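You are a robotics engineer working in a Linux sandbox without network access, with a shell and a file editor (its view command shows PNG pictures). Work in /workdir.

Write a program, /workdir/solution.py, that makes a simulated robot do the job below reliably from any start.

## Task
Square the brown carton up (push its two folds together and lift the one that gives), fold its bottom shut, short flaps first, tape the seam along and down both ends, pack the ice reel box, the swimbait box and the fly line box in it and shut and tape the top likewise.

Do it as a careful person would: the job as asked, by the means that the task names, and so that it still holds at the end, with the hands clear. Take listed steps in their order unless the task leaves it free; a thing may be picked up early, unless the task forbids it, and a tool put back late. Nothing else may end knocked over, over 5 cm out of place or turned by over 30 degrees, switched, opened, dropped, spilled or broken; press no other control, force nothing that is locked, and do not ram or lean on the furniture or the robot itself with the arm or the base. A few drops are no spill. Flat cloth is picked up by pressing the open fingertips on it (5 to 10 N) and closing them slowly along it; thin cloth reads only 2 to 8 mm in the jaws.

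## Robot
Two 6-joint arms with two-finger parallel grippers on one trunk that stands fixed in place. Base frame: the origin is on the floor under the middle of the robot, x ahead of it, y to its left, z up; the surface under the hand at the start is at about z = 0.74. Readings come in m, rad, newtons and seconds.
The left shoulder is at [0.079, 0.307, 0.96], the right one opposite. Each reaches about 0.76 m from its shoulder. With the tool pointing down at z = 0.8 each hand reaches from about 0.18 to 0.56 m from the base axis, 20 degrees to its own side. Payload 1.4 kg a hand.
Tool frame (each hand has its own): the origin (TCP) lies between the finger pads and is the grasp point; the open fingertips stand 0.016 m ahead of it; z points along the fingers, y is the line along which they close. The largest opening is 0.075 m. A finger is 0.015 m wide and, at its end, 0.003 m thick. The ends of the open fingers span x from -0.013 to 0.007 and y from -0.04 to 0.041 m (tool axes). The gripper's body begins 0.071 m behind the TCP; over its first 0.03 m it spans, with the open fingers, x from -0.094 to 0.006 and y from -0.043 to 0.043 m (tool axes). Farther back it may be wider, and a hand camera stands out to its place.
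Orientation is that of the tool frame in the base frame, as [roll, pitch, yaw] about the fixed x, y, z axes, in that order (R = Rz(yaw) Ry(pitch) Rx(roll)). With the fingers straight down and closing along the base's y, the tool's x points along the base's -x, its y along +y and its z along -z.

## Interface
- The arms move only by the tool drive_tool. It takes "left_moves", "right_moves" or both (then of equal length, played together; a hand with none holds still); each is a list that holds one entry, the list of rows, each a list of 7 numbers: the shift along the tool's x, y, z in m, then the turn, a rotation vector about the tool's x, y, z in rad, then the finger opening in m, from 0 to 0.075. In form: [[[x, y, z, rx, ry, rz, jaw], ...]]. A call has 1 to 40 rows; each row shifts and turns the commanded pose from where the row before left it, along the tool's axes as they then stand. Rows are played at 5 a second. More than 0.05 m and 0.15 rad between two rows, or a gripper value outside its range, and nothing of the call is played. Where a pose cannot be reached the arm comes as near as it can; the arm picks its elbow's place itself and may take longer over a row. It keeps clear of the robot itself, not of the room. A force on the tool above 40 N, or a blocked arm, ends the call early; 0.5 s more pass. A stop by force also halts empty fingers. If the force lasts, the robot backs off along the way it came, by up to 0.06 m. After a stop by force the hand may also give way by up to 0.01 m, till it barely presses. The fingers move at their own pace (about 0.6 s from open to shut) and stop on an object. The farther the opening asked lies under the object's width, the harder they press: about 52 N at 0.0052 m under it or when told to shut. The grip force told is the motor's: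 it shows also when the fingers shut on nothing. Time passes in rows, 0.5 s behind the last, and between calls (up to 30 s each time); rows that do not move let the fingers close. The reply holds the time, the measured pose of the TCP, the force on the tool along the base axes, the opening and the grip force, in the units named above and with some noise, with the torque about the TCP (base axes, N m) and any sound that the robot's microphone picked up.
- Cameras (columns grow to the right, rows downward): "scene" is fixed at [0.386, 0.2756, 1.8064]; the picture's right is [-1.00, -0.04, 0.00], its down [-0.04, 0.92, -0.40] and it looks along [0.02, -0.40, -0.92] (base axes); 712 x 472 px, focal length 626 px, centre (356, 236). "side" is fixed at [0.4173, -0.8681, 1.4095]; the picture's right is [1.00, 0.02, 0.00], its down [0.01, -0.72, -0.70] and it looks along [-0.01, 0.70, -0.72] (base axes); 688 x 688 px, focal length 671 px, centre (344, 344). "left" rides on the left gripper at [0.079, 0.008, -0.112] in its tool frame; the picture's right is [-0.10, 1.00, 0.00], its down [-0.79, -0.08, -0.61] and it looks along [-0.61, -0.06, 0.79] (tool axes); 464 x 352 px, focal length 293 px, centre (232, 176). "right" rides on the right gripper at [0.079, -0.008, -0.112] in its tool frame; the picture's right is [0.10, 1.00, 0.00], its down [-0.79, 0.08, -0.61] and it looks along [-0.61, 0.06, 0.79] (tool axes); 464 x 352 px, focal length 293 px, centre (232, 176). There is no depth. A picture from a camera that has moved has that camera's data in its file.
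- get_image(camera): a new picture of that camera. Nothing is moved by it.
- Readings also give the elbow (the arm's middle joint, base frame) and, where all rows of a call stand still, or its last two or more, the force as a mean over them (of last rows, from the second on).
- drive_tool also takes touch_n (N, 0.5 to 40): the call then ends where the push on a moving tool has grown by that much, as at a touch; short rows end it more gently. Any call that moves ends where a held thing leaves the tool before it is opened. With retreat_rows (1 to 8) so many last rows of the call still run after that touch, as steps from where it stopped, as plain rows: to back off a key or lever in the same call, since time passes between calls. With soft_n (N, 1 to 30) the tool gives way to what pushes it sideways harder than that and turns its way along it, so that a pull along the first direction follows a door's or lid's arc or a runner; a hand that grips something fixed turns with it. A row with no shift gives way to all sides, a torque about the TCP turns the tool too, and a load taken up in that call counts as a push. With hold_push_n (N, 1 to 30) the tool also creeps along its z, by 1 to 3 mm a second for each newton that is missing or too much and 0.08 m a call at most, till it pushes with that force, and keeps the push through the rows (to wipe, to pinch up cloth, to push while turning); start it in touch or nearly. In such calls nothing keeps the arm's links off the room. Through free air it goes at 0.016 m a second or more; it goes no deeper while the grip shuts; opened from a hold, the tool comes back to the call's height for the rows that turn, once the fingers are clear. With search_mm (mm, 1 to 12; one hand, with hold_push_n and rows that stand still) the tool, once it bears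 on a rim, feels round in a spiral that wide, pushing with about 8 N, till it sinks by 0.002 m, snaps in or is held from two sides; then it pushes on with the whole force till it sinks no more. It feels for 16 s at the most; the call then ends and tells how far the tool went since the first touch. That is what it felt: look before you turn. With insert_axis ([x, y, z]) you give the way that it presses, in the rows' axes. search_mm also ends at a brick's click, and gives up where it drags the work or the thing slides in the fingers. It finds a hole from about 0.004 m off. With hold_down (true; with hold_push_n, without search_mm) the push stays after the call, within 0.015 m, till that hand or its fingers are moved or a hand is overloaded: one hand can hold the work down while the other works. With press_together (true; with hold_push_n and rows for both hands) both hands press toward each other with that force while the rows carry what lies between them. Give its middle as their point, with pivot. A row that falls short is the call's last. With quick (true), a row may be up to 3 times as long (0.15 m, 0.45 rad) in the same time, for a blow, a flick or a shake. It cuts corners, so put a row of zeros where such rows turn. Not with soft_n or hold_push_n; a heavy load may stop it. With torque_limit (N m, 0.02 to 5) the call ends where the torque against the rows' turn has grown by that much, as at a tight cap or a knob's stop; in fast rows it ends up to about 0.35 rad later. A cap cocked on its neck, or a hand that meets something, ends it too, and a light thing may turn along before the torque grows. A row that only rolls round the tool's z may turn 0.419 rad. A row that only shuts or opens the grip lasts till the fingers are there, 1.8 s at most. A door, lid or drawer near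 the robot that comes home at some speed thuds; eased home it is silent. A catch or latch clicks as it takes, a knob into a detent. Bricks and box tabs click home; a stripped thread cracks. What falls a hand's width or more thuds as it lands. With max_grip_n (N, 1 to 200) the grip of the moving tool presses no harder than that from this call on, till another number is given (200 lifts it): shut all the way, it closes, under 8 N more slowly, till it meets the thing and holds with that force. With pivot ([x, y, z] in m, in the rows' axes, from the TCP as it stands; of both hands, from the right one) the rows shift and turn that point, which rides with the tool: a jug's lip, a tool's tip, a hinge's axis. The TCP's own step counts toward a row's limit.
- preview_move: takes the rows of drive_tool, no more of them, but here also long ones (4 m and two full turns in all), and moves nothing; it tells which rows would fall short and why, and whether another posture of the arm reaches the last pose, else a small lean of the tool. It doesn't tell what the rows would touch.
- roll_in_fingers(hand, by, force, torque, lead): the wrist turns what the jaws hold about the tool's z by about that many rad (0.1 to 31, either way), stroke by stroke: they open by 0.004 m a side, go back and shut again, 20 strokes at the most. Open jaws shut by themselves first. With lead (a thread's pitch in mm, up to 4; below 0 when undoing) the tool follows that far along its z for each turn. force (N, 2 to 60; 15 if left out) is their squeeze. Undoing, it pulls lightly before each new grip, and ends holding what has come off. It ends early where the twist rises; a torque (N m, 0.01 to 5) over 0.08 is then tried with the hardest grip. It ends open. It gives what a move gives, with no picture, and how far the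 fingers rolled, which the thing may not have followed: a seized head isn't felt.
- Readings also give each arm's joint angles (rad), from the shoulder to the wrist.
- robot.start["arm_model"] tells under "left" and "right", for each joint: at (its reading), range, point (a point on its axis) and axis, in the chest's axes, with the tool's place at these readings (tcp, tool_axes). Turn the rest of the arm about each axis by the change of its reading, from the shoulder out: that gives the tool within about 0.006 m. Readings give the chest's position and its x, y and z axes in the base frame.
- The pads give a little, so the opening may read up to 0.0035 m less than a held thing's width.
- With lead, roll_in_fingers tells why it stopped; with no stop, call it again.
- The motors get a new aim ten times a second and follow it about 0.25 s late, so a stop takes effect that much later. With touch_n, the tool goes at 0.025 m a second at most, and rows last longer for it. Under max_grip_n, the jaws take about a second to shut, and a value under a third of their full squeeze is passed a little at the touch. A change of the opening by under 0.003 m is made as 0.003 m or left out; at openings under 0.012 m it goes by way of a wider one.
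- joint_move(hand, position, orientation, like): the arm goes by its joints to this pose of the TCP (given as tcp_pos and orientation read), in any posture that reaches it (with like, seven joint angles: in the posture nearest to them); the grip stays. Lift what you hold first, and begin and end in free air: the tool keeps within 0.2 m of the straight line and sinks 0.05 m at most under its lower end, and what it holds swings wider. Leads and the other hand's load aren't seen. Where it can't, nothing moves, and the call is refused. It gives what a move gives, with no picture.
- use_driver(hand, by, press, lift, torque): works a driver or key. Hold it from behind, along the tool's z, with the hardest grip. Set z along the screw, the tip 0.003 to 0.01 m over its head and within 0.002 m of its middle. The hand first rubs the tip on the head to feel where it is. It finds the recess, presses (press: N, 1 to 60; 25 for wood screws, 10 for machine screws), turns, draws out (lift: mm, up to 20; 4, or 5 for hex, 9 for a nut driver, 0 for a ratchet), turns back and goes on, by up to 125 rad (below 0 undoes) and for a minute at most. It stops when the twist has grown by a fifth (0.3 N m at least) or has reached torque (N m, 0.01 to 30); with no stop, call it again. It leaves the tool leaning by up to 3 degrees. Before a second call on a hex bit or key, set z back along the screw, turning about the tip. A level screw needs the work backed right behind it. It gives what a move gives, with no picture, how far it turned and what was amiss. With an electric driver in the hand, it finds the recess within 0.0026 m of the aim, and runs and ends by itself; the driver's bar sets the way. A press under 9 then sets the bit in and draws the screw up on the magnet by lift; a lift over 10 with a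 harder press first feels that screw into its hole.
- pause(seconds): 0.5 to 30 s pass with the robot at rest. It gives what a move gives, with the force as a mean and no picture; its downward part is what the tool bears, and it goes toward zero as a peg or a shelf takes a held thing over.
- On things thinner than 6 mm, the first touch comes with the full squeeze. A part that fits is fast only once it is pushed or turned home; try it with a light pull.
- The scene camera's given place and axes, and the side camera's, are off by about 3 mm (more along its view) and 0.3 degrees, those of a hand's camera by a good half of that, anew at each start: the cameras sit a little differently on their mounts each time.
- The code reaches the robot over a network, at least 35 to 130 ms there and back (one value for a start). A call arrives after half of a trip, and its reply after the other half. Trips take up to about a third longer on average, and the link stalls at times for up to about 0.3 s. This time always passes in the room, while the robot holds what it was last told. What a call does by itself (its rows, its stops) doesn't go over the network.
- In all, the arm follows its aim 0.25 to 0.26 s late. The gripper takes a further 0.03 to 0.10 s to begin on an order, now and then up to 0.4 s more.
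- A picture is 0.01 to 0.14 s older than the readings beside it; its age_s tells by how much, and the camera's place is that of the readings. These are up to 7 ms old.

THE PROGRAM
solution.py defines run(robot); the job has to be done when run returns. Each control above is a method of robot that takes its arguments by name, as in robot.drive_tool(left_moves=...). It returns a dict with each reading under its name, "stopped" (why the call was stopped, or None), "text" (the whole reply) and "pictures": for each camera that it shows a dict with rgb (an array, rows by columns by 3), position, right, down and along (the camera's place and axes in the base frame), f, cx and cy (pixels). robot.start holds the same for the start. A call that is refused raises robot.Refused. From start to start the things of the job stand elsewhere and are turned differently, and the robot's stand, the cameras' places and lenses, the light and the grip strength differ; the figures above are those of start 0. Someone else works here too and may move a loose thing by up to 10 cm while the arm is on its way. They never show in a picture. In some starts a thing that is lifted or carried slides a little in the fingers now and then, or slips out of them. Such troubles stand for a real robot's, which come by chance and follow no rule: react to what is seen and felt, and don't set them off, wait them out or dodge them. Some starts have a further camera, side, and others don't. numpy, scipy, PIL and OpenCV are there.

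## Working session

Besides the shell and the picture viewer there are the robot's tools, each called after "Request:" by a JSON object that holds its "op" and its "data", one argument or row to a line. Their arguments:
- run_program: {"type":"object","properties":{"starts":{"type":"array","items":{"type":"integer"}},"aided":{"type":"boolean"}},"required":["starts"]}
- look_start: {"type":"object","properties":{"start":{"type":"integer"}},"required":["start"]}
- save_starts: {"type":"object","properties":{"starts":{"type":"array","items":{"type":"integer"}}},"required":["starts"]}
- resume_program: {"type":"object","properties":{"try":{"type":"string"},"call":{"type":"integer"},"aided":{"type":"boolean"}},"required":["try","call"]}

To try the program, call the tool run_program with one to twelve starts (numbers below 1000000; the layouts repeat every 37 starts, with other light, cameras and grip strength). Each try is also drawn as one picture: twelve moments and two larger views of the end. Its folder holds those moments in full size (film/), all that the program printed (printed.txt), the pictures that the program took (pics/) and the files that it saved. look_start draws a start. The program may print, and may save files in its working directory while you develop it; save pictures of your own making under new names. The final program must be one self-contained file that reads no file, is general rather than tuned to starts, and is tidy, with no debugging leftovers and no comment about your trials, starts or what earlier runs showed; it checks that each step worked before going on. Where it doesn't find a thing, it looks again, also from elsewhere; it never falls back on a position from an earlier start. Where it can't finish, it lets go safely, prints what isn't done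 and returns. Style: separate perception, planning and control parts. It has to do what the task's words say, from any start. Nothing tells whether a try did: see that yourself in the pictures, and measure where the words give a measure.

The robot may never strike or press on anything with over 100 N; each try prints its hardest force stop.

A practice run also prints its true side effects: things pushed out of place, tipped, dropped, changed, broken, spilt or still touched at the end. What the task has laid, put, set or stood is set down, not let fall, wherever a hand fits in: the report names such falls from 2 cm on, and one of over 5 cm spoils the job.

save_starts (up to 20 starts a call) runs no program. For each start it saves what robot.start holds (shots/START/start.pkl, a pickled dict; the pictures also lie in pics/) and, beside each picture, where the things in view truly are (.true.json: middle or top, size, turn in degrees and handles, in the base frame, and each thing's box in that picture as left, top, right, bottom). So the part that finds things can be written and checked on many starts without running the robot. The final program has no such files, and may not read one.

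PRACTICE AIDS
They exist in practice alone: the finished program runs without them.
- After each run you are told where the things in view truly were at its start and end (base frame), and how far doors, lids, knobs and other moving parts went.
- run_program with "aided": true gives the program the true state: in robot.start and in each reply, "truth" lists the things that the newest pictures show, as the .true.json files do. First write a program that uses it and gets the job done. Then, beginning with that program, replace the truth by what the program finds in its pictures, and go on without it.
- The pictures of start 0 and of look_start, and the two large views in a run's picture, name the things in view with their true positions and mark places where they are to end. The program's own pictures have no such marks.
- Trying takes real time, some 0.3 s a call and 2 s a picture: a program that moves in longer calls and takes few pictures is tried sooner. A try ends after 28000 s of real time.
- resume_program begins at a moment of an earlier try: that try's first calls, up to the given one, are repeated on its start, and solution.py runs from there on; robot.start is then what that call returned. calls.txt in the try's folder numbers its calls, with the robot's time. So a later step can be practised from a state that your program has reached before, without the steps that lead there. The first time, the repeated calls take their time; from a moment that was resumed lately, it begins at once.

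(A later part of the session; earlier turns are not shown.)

```bash
cd /workdir && cat src/62_lookout.py; grep -n "def pressed_along" -A14 src/43_plan_flat.py; grep -n "def slide_gains" -B1 -A16 src/*.py
```

```text
# ----------------------------------------------------------------------------------------------
# Control: taking pictures and keeping the scene up to date
# ----------------------------------------------------------------------------------------------

SEARCH_SPOTS = (("right", 0.43, -0.5), ("left", 0.45, 0.2), ("left", 0.62, 0.1), ("right", 0.45, -0.2),
                ("left", 0.3, 0.1), ("right", 0.3, -0.45), ("left", 0.45, 0.38), ("right", 0.55, -0.62),
                ("right", 0.65, -0.2))
SURE, LIKELY, FAIR = 0.7, 0.45, 0.35
FEW_POINTS, BARE, STAYS_SHUT = 25, 0.05, 66 * DEG


class Lookout:
    def __init__(self, rig):
        self.rig, self.scene = rig, rig.scene
        self.fixed = [camera for camera in rig.calibration.cameras if camera not in HANDS]

    def views(self, *hands):
        """New pictures from the fixed cameras and from these hands where they are."""
        return [self.rig.view(camera) for camera in self.fixed + list(hands)]

    def look(self, hand, points, **wishes):
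        """Take a hand's camera to where it sees the points."""
        rig = self.rig
        rig.travel(hand, plan_look(self.scene, hand, rig.calibration.mounts[hand], rig.at(hand), rig.balls(OTHER[hand]),
                                   points, **wishes))
        return rig.view(hand)

    def look_over(self, hand, x, y):
        return self.look(hand, np.column_stack(grid(x + vec(-0.12, 0, 0.12), y + vec(-0.13, 0, 0.13), [TABLE])),
                         distance=0.4)

    def survey(self):
        """Calibrate hands and cameras on the flat carton, and find everything."""
        rig, scene = self.rig, self.scene
        scene.put(at(Thing(LEAFLET, {}, [Block(pose((0.8, -0.1, 0.88)), (0.56, 1.0, 0.3))]), pose()))
        views = [rig.view(camera, picture) for camera, picture in rig.reading["pictures"].items()]
        rig.rest(*HANDS)
        views += self.views()
        flat = Carton(frame=lying(upright(TABLE * Z, -SHUT), FLAT))
        for spots in np.array_split(np.arange(len(SEARCH_SPOTS)), 4):
            views += [self.look_over(*SEARCH_SPOTS[k]) for k in spots[:2]]
            rough = [view for view in views if view.camera not in HANDS]
            fits = [refined(rough, guess, TRUNK) for guess in guesses(views, flat, [flat.frame[:3, :3]])]
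            scene.put(best_fit(fits).thing)
            for hand in HANDS:
                rig.rest(OTHER[hand])
                earlier = []
                for _ in range(5):
                    views.append(self.look(hand, scene.carton.hull().rim(0, 0.13), unlike=earlier, distance=0.36))
                    earlier.append(rig.at(hand))
            rig.rest(*HANDS)
            if rig.calibration.fit(views, scene.carton, TRUNK + PLINTHS).share > FAIR:
                break
        else:
            raise Stuck(f"the {CARTON} is nowhere to be seen")
        scene.put(right_way_round(views, scene.carton))
        scene.table = find_table(views)
        del scene.things[LEAFLET]
        for thing in [leaflet(), tape_gun(), *map(item, ITEMS)]:
            scene.put(self.search([thing], [np.eye(3)], views))

    def search(self, shapes, attitudes, views):
        """Find a thing anywhere. Where these views don't show it, look again and from elsewhere.

        A spot at which a little of it seems to show is looked at next.
        """
        name, hands = shapes[0].name, [hand for hand in HANDS if hand not in self.rig.held]
        spots, hints, newer = [None] + [spot for spot in SEARCH_SPOTS if spot[0] in hands], [], []
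        choices = [views]
        while True:
            for choice in choices:
                fit = best_fit(find(choice, shape, attitudes, self.scene.hiding(name)) for shape in shapes)
                if fit.hits >= FEW_POINTS and fit.share >= FAIR * (0.6 if name == LEAFLET else 1):
                    return fit.thing
            is_hint = fit.hits > FEW_POINTS / 3 and all(gap(hint, fit.thing.frame)[0] > 0.1 for hint in hints)
            if not newer:
                self.rig.rest(*HANDS)
            elif is_hint and len(hints) < 3:
                hints.append(fit.thing.frame)
                spots.insert(0, (max(hands, key=lambda hand: SIDE[hand] * hints[-1][1, 3]), *hints[-1][:2, 3]))
            if not spots:
                raise Stuck(f"the {name} is nowhere to be seen")
            spot = spots.pop(0)
            newer += [self.look_over(*spot)] if spot else self.views()
            choices = [view for view in views if view.camera in HANDS] + newer, newer

    def look_over_boxes(self):
        """A view from above of the boxes on the table, which the carton may hide from the fixed cameras."""
        middles = [self.scene.things[name].frame[:3, 3] for name in ITEMS if name in self.scene.things]
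        return [self.look("left", np.array(middles), facing=Z, distance=0.38)] if middles else []

    def check_boxes(self, views, but):
        """Someone may move a box to where a hand is about to go; these views must not show any at a new place."""
        for name in [name for name in ITEMS if name in self.scene.things and name != but]:
            box, hiding = self.scene.things[name], self.scene.hiding(name)
            fit = refined(views, box, hiding)
            if fit.share < SURE or fit.hits < FEW_POINTS:
                fit = best_fit([fit, find(views, box, [box.frame[:3, :3]], hiding)])
            if fit.hits >= FEW_POINTS and fit.share > 0.6 and gap(fit.thing.frame, box.frame)[0] > 0.02:
                self.scene.put(nearest_twin(fit.thing, box.frame))
                raise Moved(f"the {name} is not where it was")

    def glance(self, name, views, *other_shapes):
        """Correct a thing's pose by these views. Gives False if they show that it is gone."""
        shapes, hiding = [self.scene.things[name], *other_shapes], self.scene.hiding(name)
        fit = best_fit(refined(views, shape, hiding) for shape in shapes)
        if fit.shown < FEW_POINTS:
            return True
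        if fit.share < SURE:
            fit = best_fit([fit] + [find(views, shape, [shape.frame[:3, :3]], hiding) for shape in shapes])
        if fit.share < SURE and name in ITEMS:
            tipped = find(views, fit.thing, resting_attitudes(fit.thing), hiding)
            fit = tipped if tipped.share > max(SURE, fit.share + 0.15) and tipped.hits > fit.hits else fit
        if fit.share >= FAIR:
            self.scene.put(nearest_twin(fit.thing, shapes[0].frame))
        return fit.share >= FAIR

    def locate(self, name, views, *other_shapes):
        """Correct a thing's pose by these views, or find it anew if it is not there."""
        if not self.glance(name, views, *other_shapes):
            self.find_anew(name, views, *other_shapes)
        return self.scene.things[name]

    def find_anew(self, name, views, *other_shapes):
        thing = self.scene.things[name]
        self.scene.put(nearest_twin(self.search([thing, *other_shapes], resting_attitudes(thing), views), thing.frame))

    def look_at(self, name, hands=None):
        """Views of a thing from these hands, or else from the free one on its side, and from the fixed cameras."""
        thing = self.scene.things[name]
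        points = apply(thing.frame, thing.corners())
        hands = hands or [max(set(HANDS) - set(self.rig.held), key=lambda hand: SIDE[hand] * points[:, 1].mean())]
        return [self.look(hand, points) for hand in hands] + self.views()

    def inspect(self, name, hands=None, *other_shapes):
        """Locate a thing with a hand's camera brought to look at it."""
        expected = self.scene.things[name]
        self.glance(name, self.views(), *other_shapes)
        with self.scene.wary_of(expected):
            views = self.look_at(name, hands)
        return self.locate(name, views, expected, *other_shapes)

    def inspect_anew(self, name):
        """Find out where and how a thing rests that has tumbled to about where it is thought to be."""
        self.find_anew(name, self.look_at(name))

    def inspect_load(self, hand, from_aside=False):
        """Find out how a thing sits in a hand's fingers; from aside, the other hand's camera sees how it is tilted."""
        rig, (name, _), other = self.rig, self.rig.held[hand], OTHER[hand]
        thing, tool, aside = self.scene.things[name], rig.at(hand), []
        if from_aside:
            aside = [self.look(other, apply(thing.frame, thing.solids[0].corners()), distance=0.28,
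                               facing=tool[:3, 1] * np.sign(tool[:3, 1] @ (ARM_BASE[other] - tool[:3, 3])))]
            aside[0].doubt = 0.02
        views, hiding = self.views(hand), self.scene.hiding(name)
        fit = refined(aside + views, thing, hiding, NARROWING, tool)
        if max(fit.share, refined(views, fit.thing, hiding, NARROWING[-1:], tool).share) < LIKELY:
            raise Mishap(f"the {name} has shifted in the fingers")
        self.scene.put(fit.thing)
        rig.held[hand] = name, inverse(fit.thing.frame) @ tool
        return rig.held[hand][1]

    def look_on_flaps(self, first):
        """Views of the standing carton's upper end from both hands, one after the other, and from the fixed cameras."""
        frame = self.scene.carton.rightward().frame
        points = apply(frame, np.column_stack(grid((-0.11, 0, 0.11), (-0.07, 0.07), [LID])))
        return [self.look(hand, points, facing=unit(Z - 0.7 * SIDE[hand] * frame[:3, 0]), distance=0.27)
                for hand in (first, OTHER[first]) if hand not in self.rig.held] + self.views()

    def inspect_flaps(self, hand, flaps=(), angle=0):
        """Locate the standing carton and read its upper flaps, of which this hand may have folded some to an angle."""
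        scene, before = self.scene, self.scene.carton.upper
        self.glance(CARTON, self.views(hand), scene.carton.folded(flaps, angle))
        scene.put(scene.carton.changed(upper=before))
        views = self.look_on_flaps(hand)
        carton = self.locate(CARTON, views, scene.carton.folded(flaps, angle))
        open_to_view = SHORTS + LONGS if carton.upper[list(LONGS)].max() < 20 * DEG else LONGS
        self.read_flaps(views, flaps, [index for index in open_to_view if index not in flaps])

    def read_flaps(self, views, flaps, untouched=()):
        """Read the angles of some upper flaps, and check those of untouched ones."""
        carton, hiding = self.scene.carton, self.scene.hiding(CARTON)
        for index in (*flaps, *untouched):
            carton = with_flap_read(views, carton, index, hiding, 7.0 if index in untouched else 2.0)
        self.scene.put(refined(views, carton, hiding, NARROWING[2:]).thing)

    def sees_shut(self, views):
        """Whether both long flaps, which have been pressed shut, are so in these views."""
        self.scene.put(self.scene.carton.folded(range(4), SHUT))
        self.read_flaps(views, (), LONGS)
        return self.scene.carton.upper[list(LONGS)].min() > STAYS_SHUT

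    def relocate_carton(self, views, closely):
        """Find the carton after a move that was cut short; one that lies may have opened or fallen flat."""
        carton = self.scene.carton
        unfolded = not carton.stands() and max(*carton.upper, *carton.lower) < 20 * DEG
        carton = self.locate(CARTON, views, *(opening_stages(carton.place()) if unfolded else ()))
        if closely and carton.stands():
            self.inspect_flaps("right")
        elif closely:
            self.inspect(CARTON)

    def sees_inside(self, hand, name):
        """Whether a box shows within the open carton, from where the hand is or else from right above."""
        carton, (colour, _) = self.scene.carton, ITEMS[name]
        if not carton.stands() or carton.lower.min() < 80 * DEG:
            return False
        points = apply(carton.frame, np.column_stack(grid(np.arange(-9, 10) / 100, np.arange(-6, 7) / 100, [0])))

        def shows(view):
            view.chroma -= TINT_IN_CARTON
            coloured = sample(view.like(colour), view.project(points)) > 0.5
            return np.sum(view.clear_to(points, carton.blocks()) & coloured) > 8

        return shows(self.rig.view(hand)) or any(
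            shows(self.look(hand, points[::7], facing=unit(Z + 0.3 * carton.frame[:3, :3] @ side))) for side in SIDES)

    def inspect_tape(self):
        """Whether the long flaps stay shut, and tape lies along the seam and down both ends."""
        self.rig.rest(*HANDS)
        carton, views = self.scene.carton, self.views()
        for hand, end in (("right", X), ("left", -X)):
            points = apply(carton.frame, [ON_END * end + LID * Z, ON_END * end - 0.01 * Z, LID * Z])
            views.append(self.look(hand, points, facing=carton.frame[:3, :3] @ unit(end + 0.2 * Z), distance=0.26))
        self.locate(CARTON, views)
        if not (self.sees_shut(views) or self.sees_shut(views + self.look_on_flaps("right"))):
            return False
        self.scene.put(self.scene.carton.folded(range(4), SHUT))
        return not np.any(tape_contrasts(views, self.scene.carton) < BARE)


25:def pressed_along(hand, axes, spots, push):
26-    """A stroke in which the fingertips come down on something, slide it through these spots and let go."""
27-    pulls = TABLE_FRICTION * push * unit(np.gradient(spots, axis=0) + 1e-9) - push * Z
28-    spots = np.vstack([spots[0] + 0.03 * Z, spots[0], spots[0], spots, spots[-1], spots[-1], spots[-1] + 0.03 * Z])
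29-    forces = np.vstack([np.zeros((2, 3)), -push * Z, pulls, -push * Z, np.zeros((2, 3))])
30-    return Stroke(hand, placed(lowest_tip(axes), axes, spots), forces)
31-
32-
33-def plan_slide(scene, goal):
34-    """Strokes in which both hands press on top of the carton and slide it toward a pose; and how far it gets."""
35-    carton, axes, plans = scene.carton, attitudes(range(0, 46, 15), 30), []
36-    axes, hull, flat = axes[np.abs(axes[:, 2, 0]) < 0.45], carton.hull(), carton.is_flat()
37-    height = 0.009 if flat else hull.corners()[:, 2].max() - TABLE
38-    for share, order in itertools.product((1, 0.6, 0.35), (HANDS, HANDS[::-1])):
39-        way = between(carton.frame, goal, np.linspace(0, share, 9))
src/46_plan_items.py-85-
src/46_plan_items.py:86:def slide_gains(scene, name, ways):
src/46_plan_items.py-87-    """How much it helps to slide a thing by each of these shifts, in view of what it would run into."""
src/46_plan_items.py-88-    thing = scene.things[name]
src/46_plan_items.py-89-    rim = np.vstack([block.rim(0, 0.03) for block in thing.solids])
src/46_plan_items.py-90-    swept = np.concatenate([apply(shifted(thing.frame, share * ways), rim) for share in (0.3, 0.6, 1)], axis=1)
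src/46_plan_items.py-91-    room = np.minimum(clearance(with_radii(swept, np.zeros(swept.shape[1])), scene.blocks(name) + TRUNK),
src/46_plan_items.py-92-                      scene.inland(swept).min(axis=1))
src/46_plan_items.py-93-    middles, handy = thing.frame[:2, 3] + ways[:, :2], GUN_HANDY if name == GUN else BOX_HANDY
src/46_plan_items.py-94-    return 10 * np.minimum(room, 0.015) - np.linalg.norm(middles - handy[:2], axis=1)
src/46_plan_items.py-95-
src/46_plan_items.py-96-
src/46_plan_items.py-97-def plan_hook(scene, name):
src/46_plan_items.py-98-    """A stroke in which slanting fingers reach over the far edge of a box and draw it nearer; and its pose then."""
src/46_plan_items.py-99-    box, blocks, leanings = scene.things[name], scene.blocks(name) + [TABLE_BLOCK], attitudes(range(20, 61, 10), 20)
src/46_plan_items.py-100-    faces = np.vstack([np.eye(3), -np.eye(3)])
src/46_plan_items.py-101-    face, length = grid(np.flatnonzero(np.abs(faces @ box.frame[2, :3]) < 0.5), vec(0.04, 0.07, 0.11))
src/46_plan_items.py-102-    normals = faces[face] @ box.frame[:3, :3].T
```

```bash
cd /workdir && awk '/DROP/{c++} c>=1' runs/109_start316/log.txt | grep -n "push" | head -12 | cut -c1-330; cat src/22_shapes.py | sed -n 120,219p
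```

```text
59:[342 584s] push:2915 | r[ 0.573 -0.417  0.835] e[ 1.  1. -3.] 0.7d F[ 0.  0. -0.] g0 w88 b 89 88 46 45 t 0 -0 1 0 @0.485,-0.135,0.866 y136 t90
69:[351 601s] push:2915 | r[ 0.572 -0.421  0.834] e[ 2. -2. -3.] 0.5d F[-1. -1. -1.] g0 w88 b 89 88 46 45 t 0 -0 1 0 @0.485,-0.135,0.866 y136 t90
79:[360 617s] push:2915 | r[ 0.57  -0.42   0.835] e[ 1. -1. -3.] 0.4d F[ 1. -0. -2.] g0 w88 b 89 88 46 45 t 0 -0 1 0 @0.485,-0.135,0.866 y136 t90
89:[369 633s] push:2915 | r[ 0.57  -0.421  0.834] e[ 2. -1. -4.] 0.6d F[-1. -0. -2.] g0 w88 b 89 88 46 45 t 0 -0 1 0 @0.485,-0.135,0.866 y136 t90
100:[378 649s] push:2915 | r[ 0.566 -0.42   0.834] e[ 1.  0. -4.] 0.5d F[ 1.  1. -0.] g0 w88 b 89 88 46 45 t 0 -0 1 0 @0.485,-0.135,0.866 y136 t90
110:[387 665s] push:2915 | r[ 0.562 -0.421  0.834] e[ 1.  1. -4.] 0.8d F[ 0. -1. -0.] g0 w88 b 89 88 46 45 t 0 -0 1 0 @0.485,-0.135,0.866 y136 t90
120:[396 681s] push:2915 | r[ 0.563 -0.422  0.835] e[ 1. -1. -3.] 0.7d F[ 1.  0. -0.] g0 w88 b 89 88 46 45 t 0 -0 1 0 @0.485,-0.135,0.866 y136 t90
130:[405 697s] push:2915 | r[ 0.564 -0.423  0.835] e[ 2. -1. -3.] 0.5d F[ 0.  0. -1.] g0 w88 b 89 88 46 45 t 0 -0 1 0 @0.485,-0.135,0.866 y136 t90
140:[414 713s] push:2915 | r[ 0.561 -0.423  0.834] e[ 1.  0. -3.] 0.6d F[ 1. -0. -1.] g0 w88 b 89 88 46 45 t 0 -0 1 0 @0.485,-0.135,0.866 y136 t90
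150:[423 729s] push:2915 | r[ 0.561 -0.424  0.834] e[ 2. -1. -3.] 0.6d F[-0. -0. -0.] g0 w88 b 89 88 46 45 t 0 -0 1 0 @0.485,-0.135,0.866 y136 t90

    def resting(self, frames):
        """These poses, raised or lowered onto the table."""
        return shifted(frames, (TABLE - apply(frames, self.corners())[..., 2].min(axis=-1))[..., None] * Z)


class Carton(Thing):
    """Four walls that may lean, with flaps at both ends; their angles are in the order of SIDES."""

    def __init__(self, lean=FLAT - SHUT, upper=(0, 0, 0, 0), lower=(0, 0, 0, 0), frame=None):
        self.lean, self.upper, self.lower = lean, vec(*upper), vec(*lower)
        hinge = -INSIDE[1] / 2 * Y
        skew = INSIDE[1] * (swung(Y, -X, lean) - Y)
        self.seats = [shifted(turned(pose(), lean * Z, hinge + side * INSIDE[0] / 2), -skew / 2) if side[0]
                      else pose(skew * side[1] / 2) for side in SIDES]
        solids = [moved(seat, [wall(side), flap(side, high), flap(side, low, -1)])
                  for seat, side, high, low in zip(self.seats, SIDES, upper, lower)]
        super().__init__(CARTON, {"card": sum(solids, [])}, sum(solids, []))
        self.frame = frame

    def changed(self, **changes):
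        return Carton(**{"lean": self.lean, "upper": self.upper, "lower": self.lower, "frame": self.frame, **changes})

    def folded(self, flaps, angle):
        return self.changed(upper=np.where(np.isin(range(4), flaps), angle, self.upper))

    def seat(self, index):
        """The frame in which one wall and its flaps lie as they would in a square carton."""
        return self.frame @ self.seats[index]

    def without_flap(self, index):
        return [block for k, block in enumerate(self.blocks()) if k != 3 * index + 1]

    def squared(self, index):
        """The carton with its walls square, and one of them where it is."""
        return self.changed(lean=0, frame=self.seat(index))

    def place(self):
        """Where the lower wall of a lying carton is."""
        return self.frame @ inverse(lying(pose(), self.lean + SHUT))

    def is_flat(self):
        return self.lean < 2 * FLAT - SHUT

    def stands(self):
        return self.frame[2, 2] > 0.7

    def half_turned(self):
        """The same carton, described with its x and y reversed."""
        order = [1, 0, 3, 2]
        return Carton(self.lean, self.upper[order], self.lower[order], self.frame @ pose(axes=rot(np.pi * Z)))

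    def rightward(self):
        """The same carton, described with its x toward the robot's right."""
        return self.half_turned() if self.frame[1, 0] > 0 else self

    def like(self, frame):
        """The same carton, described so that it rests as at this pose and is turned least from it."""
        return min(self, self.half_turned(),
                   key=lambda twin: gap(twin.frame, frame)[1] - 4 * twin.frame[2, :3] @ frame[2, :3])

    def other_end(self):
        """The same carton, described with the other end as the one at work."""
        order = [0, 1, 3, 2]
        return Carton(-self.lean, self.lower[order], self.upper[order], self.frame @ pose(axes=rot(np.pi * X)))


def opening_stages(place):
    """The carton lying at a place: squared up, half open and flat."""
    return [Carton(opened - SHUT, frame=lying(place, opened)) for opened in (85 * DEG, 45 * DEG, FLAT)]


def item(name):
    colour, size = ITEMS[name]
    return Thing(name, {colour: [Block(pose(), size)]}, [Block(pose(), size)])


def tape_gun():
    """Its x runs from the handle to the nose; it lies on its steel plate, with z up."""
    handle = Block(pose(HANDLE), (0.125, 0.022, 0.032))
    nose = [Block(pose((0.107, -0.035, 0)), (0.036, 0.055, GUN_WIDTH)), Block(pose(ROLLER), (0.024, 0.024, GUN_WIDTH))]
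    plate = Block(pose((0.03, 0, -0.028)), (0.15, 0.058, 0.002))
    rounded_handle = [Block(pose(HANDLE), size) for size in ((0.125, 0.022, 0.026), (0.125, 0.014, 0.034))]
    return Thing(GUN, {"red": rounded_handle + disc(ROLL + 0.0225 * Z, 0.0375, 0.003)},
                 [handle] + nose + disc(ROLL, ROLL_RADIUS, GUN_WIDTH, strips=3),
                 [plate] + disc(ROLL - 0.004 * Z, 0.052, 0.044, strips=3))


def quarters_over(frame):
    """By how many quarter turns about its handle a gun has rolled from lying hub up."""
    return round(np.arctan2(frame[2, 1], frame[2, 2]) / SHUT)


def leaflet():
    """A board that leans back from its lower edge, with a stand behind it."""
    up = swung(Z, X, 24 * DEG)
    board = Block(pose(0.1475 * up, np.column_stack([up, Y, cross(up, Y)])), (0.295, 0.42, 0.002))
    return Thing(LEAFLET, {"paper": [board]}, [board, Block(pose((0.145, 0, 0.1)), (0.11, 0.42, 0.2))])
```

```bash
cd /workdir && cat src/60_rig.py; sed -n 1,24p src/43_plan_flat.py; sed -n 97,125p src/46_plan_items.py
```

```text
# ----------------------------------------------------------------------------------------------
# Control: the arms
# ----------------------------------------------------------------------------------------------

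ROW_TIME, MOST_ROWS = 0.2, 40


def thinned(start, path, shift, turn):
    """Few of a way's poses, with about this shift or turn between them."""
    poses = np.array([start, *path])
    distance, angle = gap(poses[:-1], poses[1:])
    cost = np.append(0, np.cumsum(np.maximum(np.maximum(distance / shift, angle / turn), 1e-6)))
    places = np.interp(np.linspace(0, cost[-1], int(np.ceil(1.05 * cost[-1])) + 1)[1:], cost, np.arange(len(poses)))
    return [between(poses[k], poses[k + 1], place - k)
            for place, k in zip(places, np.minimum(places.astype(int), len(poses) - 2))]


class Rig:
    """The robot, driven by the true poses of its hands."""

    def __init__(self, robot, scene):
        self.robot, self.scene, self.reading = robot, scene, robot.start
        self.calibration = Calibration(robot.start)
        self.sent = {hand: read_pose(robot.start, hand) for hand in HANDS}
        self.openings = dict.fromkeys(HANDS, OPEN)
        self.held, self.fallen, self.heard = {}, set(), []
        eyes = [picture["position"] for camera, picture in robot.start["pictures"].items() if camera not in HANDS]
        self.rests = {hand: plan_rest(hand, eyes) for hand in HANDS}

    def at(self, hand):
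        return self.calibration.true(hand, read_pose(self.reading, hand))

    def gap(self, hand):
        return self.reading[hand + "_finger_gap"]

    def force(self, hand):
        return np.array(self.reading[hand + "_contact_force"])

    def load(self, hand):
        if hand in self.held:
            name, grip = self.held[hand]
            return self.scene.things[name].load(grip)

    def balls(self, hand):
        return arm_balls(hand, self.at(hand), self.gap(hand), self.load(hand))

    def view(self, camera, picture=None):
        picture = picture or self.robot.get_image(camera=camera)["pictures"][camera]
        return View(camera, picture, self.calibration, [arm_balls(h, self.at(h), self.gap(h)) for h in HANDS])

    def bearing(self, hand, tools):
        """The poses to aim at, so that a heavy load does not pull the hand down from these."""
        name, grip = self.held.get(hand, (None, None))
        return pressing(hand, tools, GUN_WEIGHT * Z, apply(inverse(grip), GUN_WEIGHT_POINT)) if name == GUN else tools

    def follow(self, paths, speed=0.1, spin=0.6, still=0, **options):
        """Move hands together through equally many poses each. Gives whether a wanted touch has ended the move."""
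        aims = {hand: np.array([self.sent[hand], *self.calibration.read(hand, self.bearing(hand, np.array(path)))])
                for hand, path in paths.items()}
        distance, angle = np.max([gap(path[:-1], path[1:]) for path in aims.values()], axis=0)
        counts = np.ceil(np.maximum(distance / speed, angle / spin) / ROW_TIME - 0.02).astype(int)
        steps = [(k, (n + 1) / count) for k, count in enumerate(counts) for n in range(count)]
        steps += [(len(counts) - 1, 1)] * max(still, not steps)
        for first in range(0, len(steps), MOST_ROWS):
            moves = {}
            for hand, path in aims.items():
                rows = []
                for k, share in steps[first:first + MOST_ROWS]:
                    aim = between(path[k], path[k + 1], share)
                    step, self.sent[hand] = inverse(self.sent[hand]) @ aim, aim
                    rows.append([float(value) for value in (*step[:3, 3], *rotvec_of(step), self.openings[hand])])
                moves[hand + "_moves"] = [rows]
            trouble = self.call(self.robot.drive_tool, **moves, **options)
            if trouble:
                self.sent.update({hand: read_pose(self.reading, hand) for hand in paths})
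                if "touch_n" in options and "as was asked" in trouble:
                    return True
                raise Mishap(trouble)
        return False

    def lower(self, hand, tools, leeway=0.008):
        """Take a hand gently down through some poses; it may bear on something only at about the last one's height."""
        if self.follow({hand: tools}, 0.03, touch_n=10) and self.at(hand)[2, 3] > tools[-1][2, 3] + leeway:
            raise Mishap(f"the {hand} hand has met something on its way down")

    def call(self, control, **arguments):
        """Gives what has cut the call short, if anything."""
        try:
            self.reading = control(**arguments)
        except self.robot.Refused as refusal:
            return "refused: " + str(refusal)
        lines, trouble = self.reading["text"].split("\n"), self.reading["stopped"]
        self.heard += [sound for line in lines if line.startswith("heard") for sound in re.findall(r"\w+", line)]
        if trouble:
            self.sent = {hand: read_pose(self.reading, hand) for hand in HANDS}
        for hand, (name, grip) in list(self.held.items()):
            thing, frame = self.scene.things[name], self.at(hand) @ inverse(grip)
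            if self.gap(hand) < 0.012 or f"({hand} hand): the held thing left" in str(trouble):
                self.fallen.add(self.release(hand))
                frame, trouble = thing.resting(frame), f"the {name} has slipped out of the fingers"
            self.scene.put(at(thing, frame))
        return trouble or next((line for line in lines if "out of reach" in line), None)

    def hold(self, hand, name, grip, tool):
        """Note that a hand has taken a thing with its tool at a pose, and give the pose at which the thing lay."""
        self.held[hand] = name, grip
        self.fallen.discard(name)
        return tool @ inverse(grip)

    def release(self, hand):
        """Note that a hand carries its load no longer, and give the load's name."""
        return self.held.pop(hand)[0]

    def play(self, *strokes, **manner):
        return self.follow({stroke.hand: stroke.aims() for stroke in strokes}, **manner)

    def pause(self, seconds):
        if trouble := self.call(self.robot.pause, seconds=seconds):
            raise Mishap(trouble)

    def set_fingers(self, hand, opening, force=200, rows=4):
        self.openings[hand] = opening
        trouble = self.call(self.robot.drive_tool, max_grip_n=force,
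                            **{hand + "_moves": [[[0.0] * 6 + [float(opening)]] * rows]})
        if trouble and "left the tool" not in trouble:
            raise Mishap(trouble)

    def rooms(self, hand, opening):
        """The clearances of an arm from each thing, the table and the robot, as a function of its tool's poses."""
        load, other = self.load(hand), self.balls(OTHER[hand])
        scene = self.scene.without(*[name for name, _ in self.held.values()])
        groups = [scene.blocks(*set(scene.things) - {name}) for name in scene.things] + [[TABLE_BLOCK]]
        groups += [scene.carton.blocks()] if CARTON in scene.things else []

        def rooms(tools):
            balls = arm_balls(hand, tools, opening, load)
            from_things = [clearance(balls, group) for group in groups]
            return np.stack([*from_things, own_room(balls), spacing(balls, other) - 0.03], -1)

        return rooms

    def travel(self, hand, goal, opening=None):
        """Take a hand through free air to a pose; the other arm makes way if it has to."""
        opening = self.openings[hand] if opening is None else opening
        self.make_way(hand, [goal])
        rooms = self.rooms(hand, self.gap(hand) if hand in self.held else max(opening, self.gap(hand)))
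        path = free_path(hand, self.at(hand), goal, rooms)
        if path is None:
            raise Mishap(f"the {hand} arm finds no free way")
        self.openings[hand] = opening
        speed, spin = (0.16, 0.55) if hand in self.held else (0.24, 0.72)
        self.follow({hand: thinned(self.at(hand), path, speed * ROW_TIME, spin * ROW_TIME)}, speed, spin, still=1)
        distance, angle = gap(self.sent[hand], read_pose(self.reading, hand))
        if distance > 0.02 and hand not in self.held:
            raise Mishap(f"something holds the {hand} hand back")
        if (distance > 0.004 or angle > 2 * DEG) and hand not in self.held:
            self.sent[hand] = read_pose(self.reading, hand)
            self.follow({hand: [goal]}, still=1)

    def make_way(self, hand, tools):
        """Draw the other arm back if it is idle and near any of these poses."""
        other = OTHER[hand]
        near = spacing(arm_balls(hand, np.array(tools), OPEN, self.load(hand)), self.balls(other)).min() < 0.06
        if near and other not in self.held and not self.resting(other):
            self.rest(other)

    def resting(self, hand):
        return gap(self.at(hand), self.rests[hand])[0] < 0.03

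    def rest(self, *hands):
        for hand in hands:
            if not self.resting(hand):
                self.travel(hand, self.rests[hand])

    def withdraw(self):
        """Stop pressing with both hands at once, and back each out of whatever it has stopped in."""
        with contextlib.suppress(Mishap):
            self.follow({hand: [self.at(hand)] for hand in HANDS}, 0.06)
        scene = self.scene.without(*[name for name, _ in self.held.values()])
        for hand in HANDS:
            if hand not in self.held and self.reading[hand + "_gripper_force"] > 2 and self.gap(hand) > BOARD / 3:
                self.set_fingers(hand, min(self.gap(hand) + 0.025, OPEN))
        for hand in sorted(HANDS, key=lambda hand: hand not in self.held):
            if self.rooms(hand, self.gap(hand))(self.at(hand)).min() < 0.02:
                way = plan_withdrawal(scene, hand, self.at(hand), self.gap(hand), self.balls(OTHER[hand]),
                                      self.load(hand))
                with contextlib.suppress(Mishap):
                    self.follow({hand: [way]}, 0.06)


# ----------------------------------------------------------------------------------------------
# Planning: sliding the flat carton and squaring it up. A place is the middle of the wall that it lies on
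# ----------------------------------------------------------------------------------------------

FOLD, SHORT_WALL = INSIDE[0] / 2, INSIDE[1]
FLAT_MIDDLE, FLAT_SIZE = pose((SHORT_WALL / 2, 0, 0.006)), (0.372, 0.255, 0.012)
PAD_EDGE = vec(-0.003, -OPEN / 2, 0.016)
TABLE_FRICTION = 0.38
NOTCH, OVERBENT = 0.008, 136.5 * DEG


def flat_room(scene, places):
    """How far a flat carton at these places is from other things, and its walls from the table's edge."""
    rim = Block(FLAT_MIDDLE, FLAT_SIZE).rim(0, 0.03)
    points = apply(places, rim[rim[:, 2] > 0.006])
    room = clearance(with_radii(points, np.zeros(points.shape[-2])), scene.blocks(CARTON))
    walls = apply(places, np.column_stack(grid((-FOLD, FOLD + SHORT_WALL), (-0.02, 0.02), [0])))
    return room, scene.inland(walls).min(axis=-1)


def lowest_tip(axes):
    return TIP - np.clip(5 * axes[..., 2, :], -1, 1) * (0.008, 0.002, 0)


def plan_hook(scene, name):
    """A stroke in which slanting fingers reach over the far edge of a box and draw it nearer; and its pose then."""
    box, blocks, leanings = scene.things[name], scene.blocks(name) + [TABLE_BLOCK], attitudes(range(20, 61, 10), 20)
    faces = np.vstack([np.eye(3), -np.eye(3)])
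    face, length = grid(np.flatnonzero(np.abs(faces @ box.frame[2, :3]) < 0.5), vec(0.04, 0.07, 0.11))
    normals = faces[face] @ box.frame[:3, :3].T
    slides = -length[:, None] * normals
    gains = slide_gains(scene, name, slides - 0.01 * normals)

    def hook(choice):
        hand, k = choice
        edge = apply(box.frame, (faces[face[k]] + np.rint(box.frame[2, :3])) * box.solids[0].half) - HOOK_DEPTH * Z
        pick, behind = grid(np.flatnonzero((leanings[:, :, 2] @ normals[k] > 0.2) & (leanings[:, 2, 0] < 0.25)),
                            vec(0.02, 0.03, 0.04))
        first = placed(TIP, leanings[pick], edge + behind[:, None] * normals[k])
        way = -(behind + length[k] - 0.015)[:, None] * normals[k]
        tools = np.array([shifted(first, 0.04 * Z), *(shifted(first, share * way) for share in np.linspace(0, 1, 5)),
                          shifted(first, way + 0.01 * normals[k] + 0.04 * Z)])
        score = worth(hand, tools, 0, blocks, score=PER_METRE * clearance(arm_balls(hand, first, 0), box.blocks()))
        rating = np.minimum(score, 0.2) - 0.1 * np.abs(leanings[pick, :, 2] @ cross(Z, normals[k])) - behind
        chosen = best(np.where(score > LEAST, 1 + rating, 0), "reach behind the " + name)
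        return rating[chosen] + 4 * gains[k], Stroke(hand, tools[:, chosen]), shifted(box.frame, slides[k])

    helpful = np.flatnonzero(gains > slide_gains(scene, name, np.zeros((1, 3)))[0] + 0.01)
    return best_plan(hook, itertools.product(HANDS, some(helpful, f"to draw the {name} to")))[1:]


def backed(board, depth):
    """A board made thicker on its outer face, so that it cannot pass between the balls that stand for a hand."""
```

```bash
cd /workdir && cat dev/mk.sh; cat dev/wrap.py | cut -c1-220; cat exp/flip53.py | head -40; cat dev/at.sh; sed -n 50,62p runs/109_start316/log.txt | cut -c1-260
```

```text
#!/bin/bash
# mk.sh [KEY=value ...] : development build.  RESUME=runs/x/state_k.pkl STOP=n NO_SIDE=1 KEEP=1 EXTRA=file
cd /workdir; RESUME=; STOP=99; NO_SIDE=0; KEEP=0; EXTRA=; SPLIT=; for a in "$@"; do eval "$a"; done
{ cat src/*.py; echo "RESUME='/workdir/$RESUME';STOP_BEFORE=$STOP;NO_SIDE=$NO_SIDE;KEEP_VIEWS=$KEEP;SPLIT='$SPLIT'"; cat dev/wrap.py $EXTRA; } > solution.py; python3 -c "import ast;ast.parse(open('solution.py').read())"

# ======================= development wrapper (not part of the program) =======================
import pickle, sys, types, glob, time, traceback, os, builtins
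np.set_printoptions(precision=3, suppress=True, linewidth=220)
def wrap(angle, period=2 * np.pi): return (angle + period / 2) % period - period / 2
class Dev:
    truth = {}; fresh = (); calls = 0; clock = 0; log = None; job = None; nview = 0
def dlog(*a):
    print(f'[{Dev.calls} {Dev.clock:.0f}s]', *a, file=Dev.log, flush=True)
class Spy:
    def __init__(s, robot):
        s.robot = robot; s.start = robot.start; s.Refused = robot.Refused; s.note(robot.start)
        if NO_SIDE and 'side' in s.start.get('pictures', {}):
            s.start = dict(s.start); s.start['pictures'] = {k: v for k, v in s.start['pictures'].items() if k != 'side'}
    def note(s, r):
        Dev.clock = r.get('clock', Dev.clock)
        for t in r.get('truth') or []:
            n = t['name'].replace('red ', ''); o = Dev.truth.get(n)
            if o and (n in ITEMS or n == GUN) and n not in [v[0] for v in (Dev.job.rig.held.values() if Dev.job else ())] and (np.linalg.norm(np.subtract(t['centre'], o['centre'])) > .004 or abs(t['yaw'] - o['yaw']) > 3)
                dlog('   MOVED', n, o['centre'], o['yaw'], '->', t['centre'], t['yaw'], t['tilt'])
        for t in r.get('truth') or []: Dev.truth[t['name'].replace('brown carton ', '').replace('red ', '')] = t
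        Dev.fresh = [t['name'].replace('brown carton ', '').replace('red ', '') for t in r.get('truth') or []]
    def __getattr__(s, name):
        def call(**kw):
            r = getattr(s.robot, name)(**kw); Dev.calls += 1; s.note(r)
            if name != 'get_image':
                ex = [l for l in r['text'].split('\n') if l and not l.startswith(('left_', 'right_', 'clock', 'chest', 'left joints', 'right joints', 'stops so far'))]
                if ex: dlog('   !', ex)
            return r
        return call
def state():
    T = Dev.truth
    if 'brown carton' not in T: return ''
    g = lambda n: (f"{T[n]['now']:.0f}" + ('' if n in Dev.fresh else '?')) if n in T else '-'
    c = T['brown carton']
    return f"w{g('right wall')} b " + ' '.join(g(n + ' bottom flap') for n in ('left', 'right', 'front', 'back')) + ' t ' + ' '.join(g(n + ' top flap') for n in ('left', 'right', 'front', 'back')) + f" @{c['centre'][0]:.
def xyy(f): return f"({f[0,3]:.3f},{f[1,3]:.3f},{f[2,3]:.3f},{heading(f[:3,0])/DEG:.0f})"
def error(thing):
    T = Dev.truth
    if thing.name not in T: return 'no truth'
    t = T[thing.name]; stale = '' if thing.name in Dev.fresh else '(stale)'
    if thing.name == CARTON:
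        mine = [thing.blocks()[k].frame[:3, 3] for k in (6, 9)]
        e = min((m - t['centre'] for m in mine), key=np.linalg.norm)
        ax = np.array(T['front bottom flap']['axis']) if 'front bottom flap' in T else swung(X, Y, t['yaw'] * DEG)
        return f"err{(1000*e).round(1)} {wrap(heading(thing.frame[:3,0])-heading(ax),np.pi)/DEG:+.1f}d lean{thing.lean/DEG:.1f} up{(thing.upper/DEG).round()} {stale} {state()}"
    return f"err{(1000*(thing.frame[:3,3]-t['centre'])).round(1)} {wrap(heading(thing.frame[:3,0])-t['yaw']*DEG,2*np.pi if thing.name==GUN else np.pi)/DEG:+.1f}d tilt{t['tilt']} {stale}"
def caller(skip=('follow', 'play', 'f', 'travel', 'look', 'rest', 'make_way')):
    f = sys._getframe(2); names = []
    while f and f.f_code.co_name in skip: names.append(f.f_code.co_name); f = f.f_back
    return f'{f.f_code.co_name}:{f.f_lineno}' + ('>travel' if 'travel' in names else '')
def patch(cls, name, after):
    old = getattr(cls, name)
    def f(s, *a, **k):
        r = old(s, *a, **k); after(s, r, *a, **k); return r
    setattr(cls, name, f)
def true_blocks():
    out = {}
    for n, t in Dev.truth.items():
        if 'pivot' in t:
            c, a = np.array(t['centre']), unit(np.array(t['axis'], float)); o = c - t['pivot']; o = unit(o - a * (o @ a))
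            short = n.split()[0] in ('left', 'right')
            size = (FLAP, (0.143 if short else 0.213), BOARD) if 'flap' in n else ((0.15, 0.0934, BOARD) if short else (0.22, 0.101, BOARD))
            out[''.join(w[0] for w in n.split()) + ('' if n in Dev.fresh else '?')] = Block(pose(c, np.column_stack([o, a, cross(o, a)])), size)
        elif n in ITEMS and t['tilt'] < 10: out[n[:3]] = Block(upright(vec(*t['centre']), t['yaw'] * DEG), ITEMS[n][1])
        elif n == GUN and t['tilt'] < 10:
            for k, b in enumerate(moved(upright(vec(*t['centre']), t['yaw'] * DEG), tape_gun().solids)): out[f'gun{min(k,2)}' + "'" * (k - 2)] = b
    out['table'] = TABLE_BLOCK
    return out
def contacts(rig, h, near=.003):
    balls = rig.balls(h); o = ''
    for n, b in true_blocks().items():
        if h in rig.held and n[:3] in rig.held[h][0]: continue
        d = b.distance(balls[:, :3]) - balls[:, 3]
        for g, sl in (('f', FINGERS), ('P', PALM), ('L', LINKS), ('H', slice(59, None))):
            if len(d[sl]) and d[sl].min() < near: k = d[sl].argmin(); o += f" {g}{k % 15 if g == 'f' else k}:{n}{1000*d[sl].min():+.0f}"
    return o
def after_follow(s, r, paths, *a, **k):
    o = caller()
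    for h in paths:
        d = inverse(s.sent[h]) @ read_pose(s.reading, h)
        o += f" | {h[0]}{s.at(h)[:3,3]} e{(1000*(read_pose(s.reading,h)[:3,3]-s.sent[h][:3,3])).round()} {np.linalg.norm(rotvec_of(d))/DEG:.1f}d F{s.force(h).round()} g{1000*s.gap(h):.0f}{contacts(s, h)}"
        if h in s.held and s.held[h][0] in Dev.fresh:
            n, g = s.held[h]; f = s.at(h) @ inverse(g); o += f" held{(1000 * (np.array(Dev.truth[n]['centre']) - f[:3, 3]) @ s.at(h)[:3, :3]).round()}"
    dlog(o + (roller_note(s) if 'right' in paths else ''), '' if 'travel' in o else state())
patch(Rig, 'follow', after_follow)
_follow = Rig.follow
def f(s, paths, *a, **k):
    who = caller().split(':')[0]; n = len(next(iter(paths.values())))
    if who not in SPLIT.split(',') or n < 4 or 'travel' in caller(): return _follow(s, paths, *a, **k)
    for i in range(0, n, 2):
        r = _follow(s, {h: p[i:i + 2] for h, p in paths.items()}, *a, **k)
        if KEEP_VIEWS:
            c = 'side' if 'side' in s.calibration.cameras else 'scene'
            cv2.imwrite(f'snap_{Dev.calls:04d}.png', np.asarray(s.robot.get_image(camera=c)['pictures'][c]['rgb'], np.uint8)[..., ::-1])
    return r
Rig.follow = f
patch(Rig, 'set_fingers', lambda s, r, h, *a, **k: dlog('fingers', h, f"{1000*s.gap(h):.1f}mm {s.reading[h+'_gripper_force']}N"))
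patch(Rig, 'pause', lambda s, r, *a: dlog('pause', a, state()))
patch(Lookout, 'locate', lambda s, r, name, views, *a: dlog('LOC', name, xyy(r.frame), [v.camera[:2] for v in views], error(r)))
patch(Lookout, 'search', lambda s, r, thing, *a: dlog('FOUND', r.name, xyy(r.frame), error(r)))
patch(Lookout, 'inspect_flaps', lambda s, r, *a: dlog('FLAPS', xyy(s.scene.carton.frame), error(s.scene.carton)))
patch(Calibration, 'fit', lambda s, r, *a: dlog('CAL', r.hits, r.shown, [(s.offsets[h] / DEG).round(1) for h in HANDS], error(r.thing)))
_view_init = View.__init__
def view_init(s, camera, picture, calibration, arms):
    _view_init(s, camera, picture, calibration, arms)
    s.recipe = (int(np.asarray(picture['rgb'], np.int64).sum()), {k: v for k, v in picture.items() if k != 'rgb'}, [np.float32(a) for a in arms])
View.__init__ = view_init
def keep(kind, *what):
    with open('fits.pkl', 'ab') as h: Dump(h).dump((Dev.calls, kind, dict(Dev.truth), *what))
_refined = refined
def after_load(s, g, hand, *a, **k):
    n = s.rig.held[hand][0]; t = Dev.truth.get(n); f = s.scene.things[n].frame; o = ''
    if t:
        o = f"err{(1000*(f[:3,3]-t['centre']) @ f[:3,:3]).round(1)}"
        if n == GUN: o += f" handle{(1000*(apply(f,HANDLE)-t['handles'][0]) @ f[:3,:3]).round(1)}"
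    dlog('LOAD', n, g[:3, 3].round(4), g[:3, 2].round(3), o, '' if n in Dev.fresh else '(stale)')
patch(Lookout, 'inspect_load', after_load)
def refined(views, thing, *a):
    fit = _refined(views, thing, *a)
    if sys._getframe(1).f_code.co_name in ('glance', '<genexpr>', 'inspect_flaps', 'inspect_load') and sys._getframe(2).f_code.co_name != 'find':
        dlog('   fit', thing.name, fit.hits, fit.shown, f'{fit.share:.2f}'); keep('refined', views, thing, a, fit.thing)
    return fit
_find = find
def find(views, thing, *a):
    fit = _find(views, thing, *a); dlog('   find', thing.name, fit.hits, fit.shown, f'{fit.share:.2f}', len(views)); keep('find', views, thing, a, fit.thing); return fit
_wfr = with_flap_read
def with_flap_read(views, carton, index, hiding, trust=2.0):
    r = _wfr(views, carton, index, hiding, trust)
    if abs(r.upper[index] - carton.upper[index]) > 12 * DEG: dlog('   flap', index, round(carton.upper[index] / DEG), '->', round(r.upper[index] / DEG)); keep('flap', views, carton, (hiding, index, trust), r)
    return r
class Dump(pickle.Pickler):
    def persistent_id(s, o):
        if isinstance(o, Spy): return 'robot'
        if isinstance(o, View): return ('view', o.camera, o.frame, *o.recipe)
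        if isinstance(o, (type, types.FunctionType)) and globals().get(o.__name__) is o: return o.__name__
    def reducer_override(s, o):
        if globals().get(type(o).__name__) is type(o) and hasattr(o, '__dict__') and type(o).__module__ == Dev.__module__: return (object.__new__, (type(o),), o.__dict__)
        return NotImplemented
def dump(o, f):
    with open(f, 'wb') as h: Dump(h).dump(o)
    np.savetxt(f[:-3] + 'key', state_key(o[0].rig.reading))
def state_key(r): return vec(r['clock'] / 1000, *r['left_tcp_pos'], *r['right_tcp_pos'], *r['left_joint angles'], *r['right_joint angles'])
def undump(f, robot=None):
    class U(pickle.Unpickler):
        def persistent_load(s, p): return robot if p == 'robot' else globals()[p]
    return U(open(f, 'rb')).load()
def run(robot):
    Dev.log = open('log.txt', 'w'); spy = Spy(robot); first = 0; t0 = time.time()
    if robot.start['clock'] > 0:
        f = os.environ.get('STATE') or RESUME
        if not f.endswith('pkl'):
            f = min(glob.glob('/workdir/runs/*/state_*.key'), key=lambda p: np.abs(np.loadtxt(p) - state_key(robot.start)).sum())[:-3] + 'pkl'
            print('state', f[14:], np.abs(np.loadtxt(f[:-3] + 'key') - state_key(robot.start)).sum().round(3))
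        job, first, Dev.calls, Dev.truth = undump(f, spy); job.rig.reading = robot.start if 'left_tcp_pos' in robot.start else job.rig.reading
        Dev.fresh = (); job.rig.calibration.take(job.rig.calibration.values)
    else: job = Job(spy)
    Dev.job = job
    for k, (name, step) in enumerate(job.steps()):
        if k < first: continue
        if k >= STOP_BEFORE: break
        job.rig.pause(0.5); dump((job, k, Dev.calls, Dev.truth), f'state_{k}.pkl'); dlog('=====', k, name, f'real={time.time()-t0:.0f}')
        try: step()
        except Exception:
            tb = traceback.extract_tb(sys.exc_info()[2]); print('FAILED', k, name, repr(sys.exc_info()[1]), '<'.join(f'{f.name}:{f.lineno}' for f in tb[::-1][:6])); return
    job.rig.pause(0.5); dump((job, k + (k < STOP_BEFORE), Dev.calls, Dev.truth), f'state_{k + (k < STOP_BEFORE)}.pkl')
    print(f'end call {Dev.calls} t={Dev.clock:.0f} real={time.time()-t0:.0f}', state())
_print = builtins.print
def print(*a, **k):
    _print(*a, **k)
    if 'file' not in k and Dev.log: _print('PRINT', *a, file=Dev.log, flush=True)
def revive(robot, f):
    """For experiments at any call: the job of an earlier state, with the hands where they are now."""
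    Dev.log = open('log.txt', 'w'); spy = Spy(robot)
    job, _, _, truth = undump('/workdir/runs/' + f, spy); Dev.truth = {**truth, **Dev.truth}; Dev.job = job; rig = job.rig; rig.calibration.take(rig.calibration.values)
    rig.reading = robot.start if 'left_tcp_pos' in robot.start else spy.pause(seconds=.5)
    rig.sent = {h: read_pose(rig.reading, h) for h in HANDS}
    rig.openings = {h: 0 if rig.reading[h + '_gripper_force'] > 2 else min(rig.gap(h), OPEN) for h in HANDS}
    return job
_tape_contrasts = tape_contrasts if 'tape_contrasts' in globals() else None
def tape_contrasts(*a):
    r = _tape_contrasts(*a); dlog('TAPE', r.round(2)); return r
def roller_note(rig):
    if rig.held.get('right', [0])[0] != GUN or GUN not in Dev.truth or 'handles' not in Dev.truth[GUN]: return ''
    F = inverse(rig.scene.carton.frame); g = F @ rig.at('right') @ inverse(rig.held['right'][1]); t = Dev.truth[GUN]
    c, h = (apply(F, vec(*p)) for p in (t['centre'], t['handles'][0]))
    a = np.arctan2((c - h)[2], (c - h)[0]) - np.arctan2(.017, .091); r = c + ROLLER[0] * swung(X, Z, a) + ROLLER[1] * swung(Z, -X, a)
    return f" roller{(1000*apply(g, ROLLER)).round()} true{(1000*r).round()}" if abs(r[1]) < .03 and abs(r[0]) < .2 else ''
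import warnings
warnings.showwarning = lambda m, *a, **k: Dev.log and dlog('WARN', m, [f"{f.name}:{f.lineno}" for f in traceback.extract_stack()[-7:-2]])

# line coverage
COVER = set()
def start_cover():
    mon, me = sys.monitoring, start_cover.__code__.co_filename
    def line(code, n):
        if code.co_filename == me: COVER.add(n)
        return mon.DISABLE
    mon.use_tool_id(3, 'cover'); mon.register_callback(3, mon.events.LINE, line); mon.set_events(3, mon.events.LINE)
_run = run
def covered(fn):
    def g(robot):
        start_cover()
        try: return fn(robot)
        finally: open('cover.txt', 'w').write(' '.join(map(str, sorted(COVER))))
    return g
run = covered(_run)
def run(robot):
    job = revive(robot, '092_start53/state_7.pkl'); rig = job.rig
    job.flap_doubted = False
    fresh = Scene()
    for k, v in fresh.__dict__.items(): job.scene.__dict__.setdefault(k, v)
    job.scene.put(at(tape_gun(), upright(vec(0.59, -0.46, 0.769), 98 * DEG)))
    job.gun_taken = True
    rig.fallen.add(GUN)
    try:
        job.recover(True)
        job.rig.pause(0.5); dump((job, 7, Dev.calls, Dev.truth), 'state_7.pkl')
        job.achieve(lambda: quarters_over(job.scene.things[GUN].frame) == 0, lambda: job.shift_gun(None), 5)
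        job.return_gun()
        print('done', state())
    except Exception:
        tb = traceback.extract_tb(sys.exc_info()[2]); print('FAILED', repr(sys.exc_info()[1]), '<'.join(f'{f.name}:{f.lineno}' for f in tb[::-1][:6]))
#!/bin/bash
# at.sh RUN STEP : the call at which to resume
d=$(ls -d /workdir/runs/$1*); python3 - "$d" "$2" <<'E'
import sys
d,k=sys.argv[1:]; t=1000*float(open(f'{d}/state_{k}.key').readline())
L=[l.split() for l in open(d+'/calls.txt')]; L=[l for l in L if len(l)>3 and l[3]=='pause']
print(d.split('/')[-1],k,min(L,key=lambda l:abs(float(l[1])-t)))
E
[48 97s] fingers left 75.0mm 0.0N
[49 99s] set_down:2909 | l[0.437 0.426 0.817] e[-0.  0. -1.] 0.3d F[-0. -0. -2.] g75 w2? b 0? -0 0? 0 t 0 -0? 0? 0? @0.450,-0.042,0.742 y-69 t0
[52 99s]    fit swimbait box 112 126 0.89
[52 99s] LOC swimbait box (0.443,0.426,0.755,165) ['sc', 'si', 'le'] err[-1.8  1.9  0. ] -0.1d tilt0 
[53 100s] pause (0.5,) w2? b 0? -0 0? 0 t 0 -0? 0? 0? @0.450,-0.042,0.742 y-69 t0
[53 100s] ===== 2 laying the carton straight real=156
[54 104s] approach:2865>travel | l[0.422 0.036 0.794] e[-0. -1.  1.] 0.4d F[-0. -1. -0.] g0 
[55 108s] approach:2865>travel | r[ 0.529 -0.25   0.8  ] e[1. 0. 2.] 0.5d F[-0.  0.  2.] g0 
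[59 108s]    fit brown carton 471 526 0.90
[59 108s] LOC brown carton (0.475,-0.110,0.746,-69) ['sc', 'si', 'le', 'ri'] err[-2.3  2.1 -0.2] -0.1d lean-88.0 up[0. 0. 0. 0.]  w2 b 0 -0 0 0 t 0 -0 0 0 @0.450,-0.042,0.742 y-69 t0
[61 118s] slide:2962 | l[0.396 0.049 0.792] e[-1. -1. -1.] 0.5d F[ 1.  0. -2.] g0 | r[ 0.319 -0.248  0.798] e[-0. -0. -0.] 0.3d F[-1.  1. -1.] g0 w2 b 0 -0 0 0 t 0 -0 0 0 @0.378,-0.039,0.742 y-102 t0
[65 118s]    fit brown carton 484 552 0.88
[65 118s] LOC brown carton (0.363,-0.110,0.746,-102) ['sc', 'si', 'le', 'ri'] err[ 0.2  2.5 -0.2] -0.2d lean-88.0 up[0. 0. 0. 0.]  w2 b 0 -0? 0 0 t 0 -0 0 0 @0.378,-0.039,0.742 y-102 t0
```

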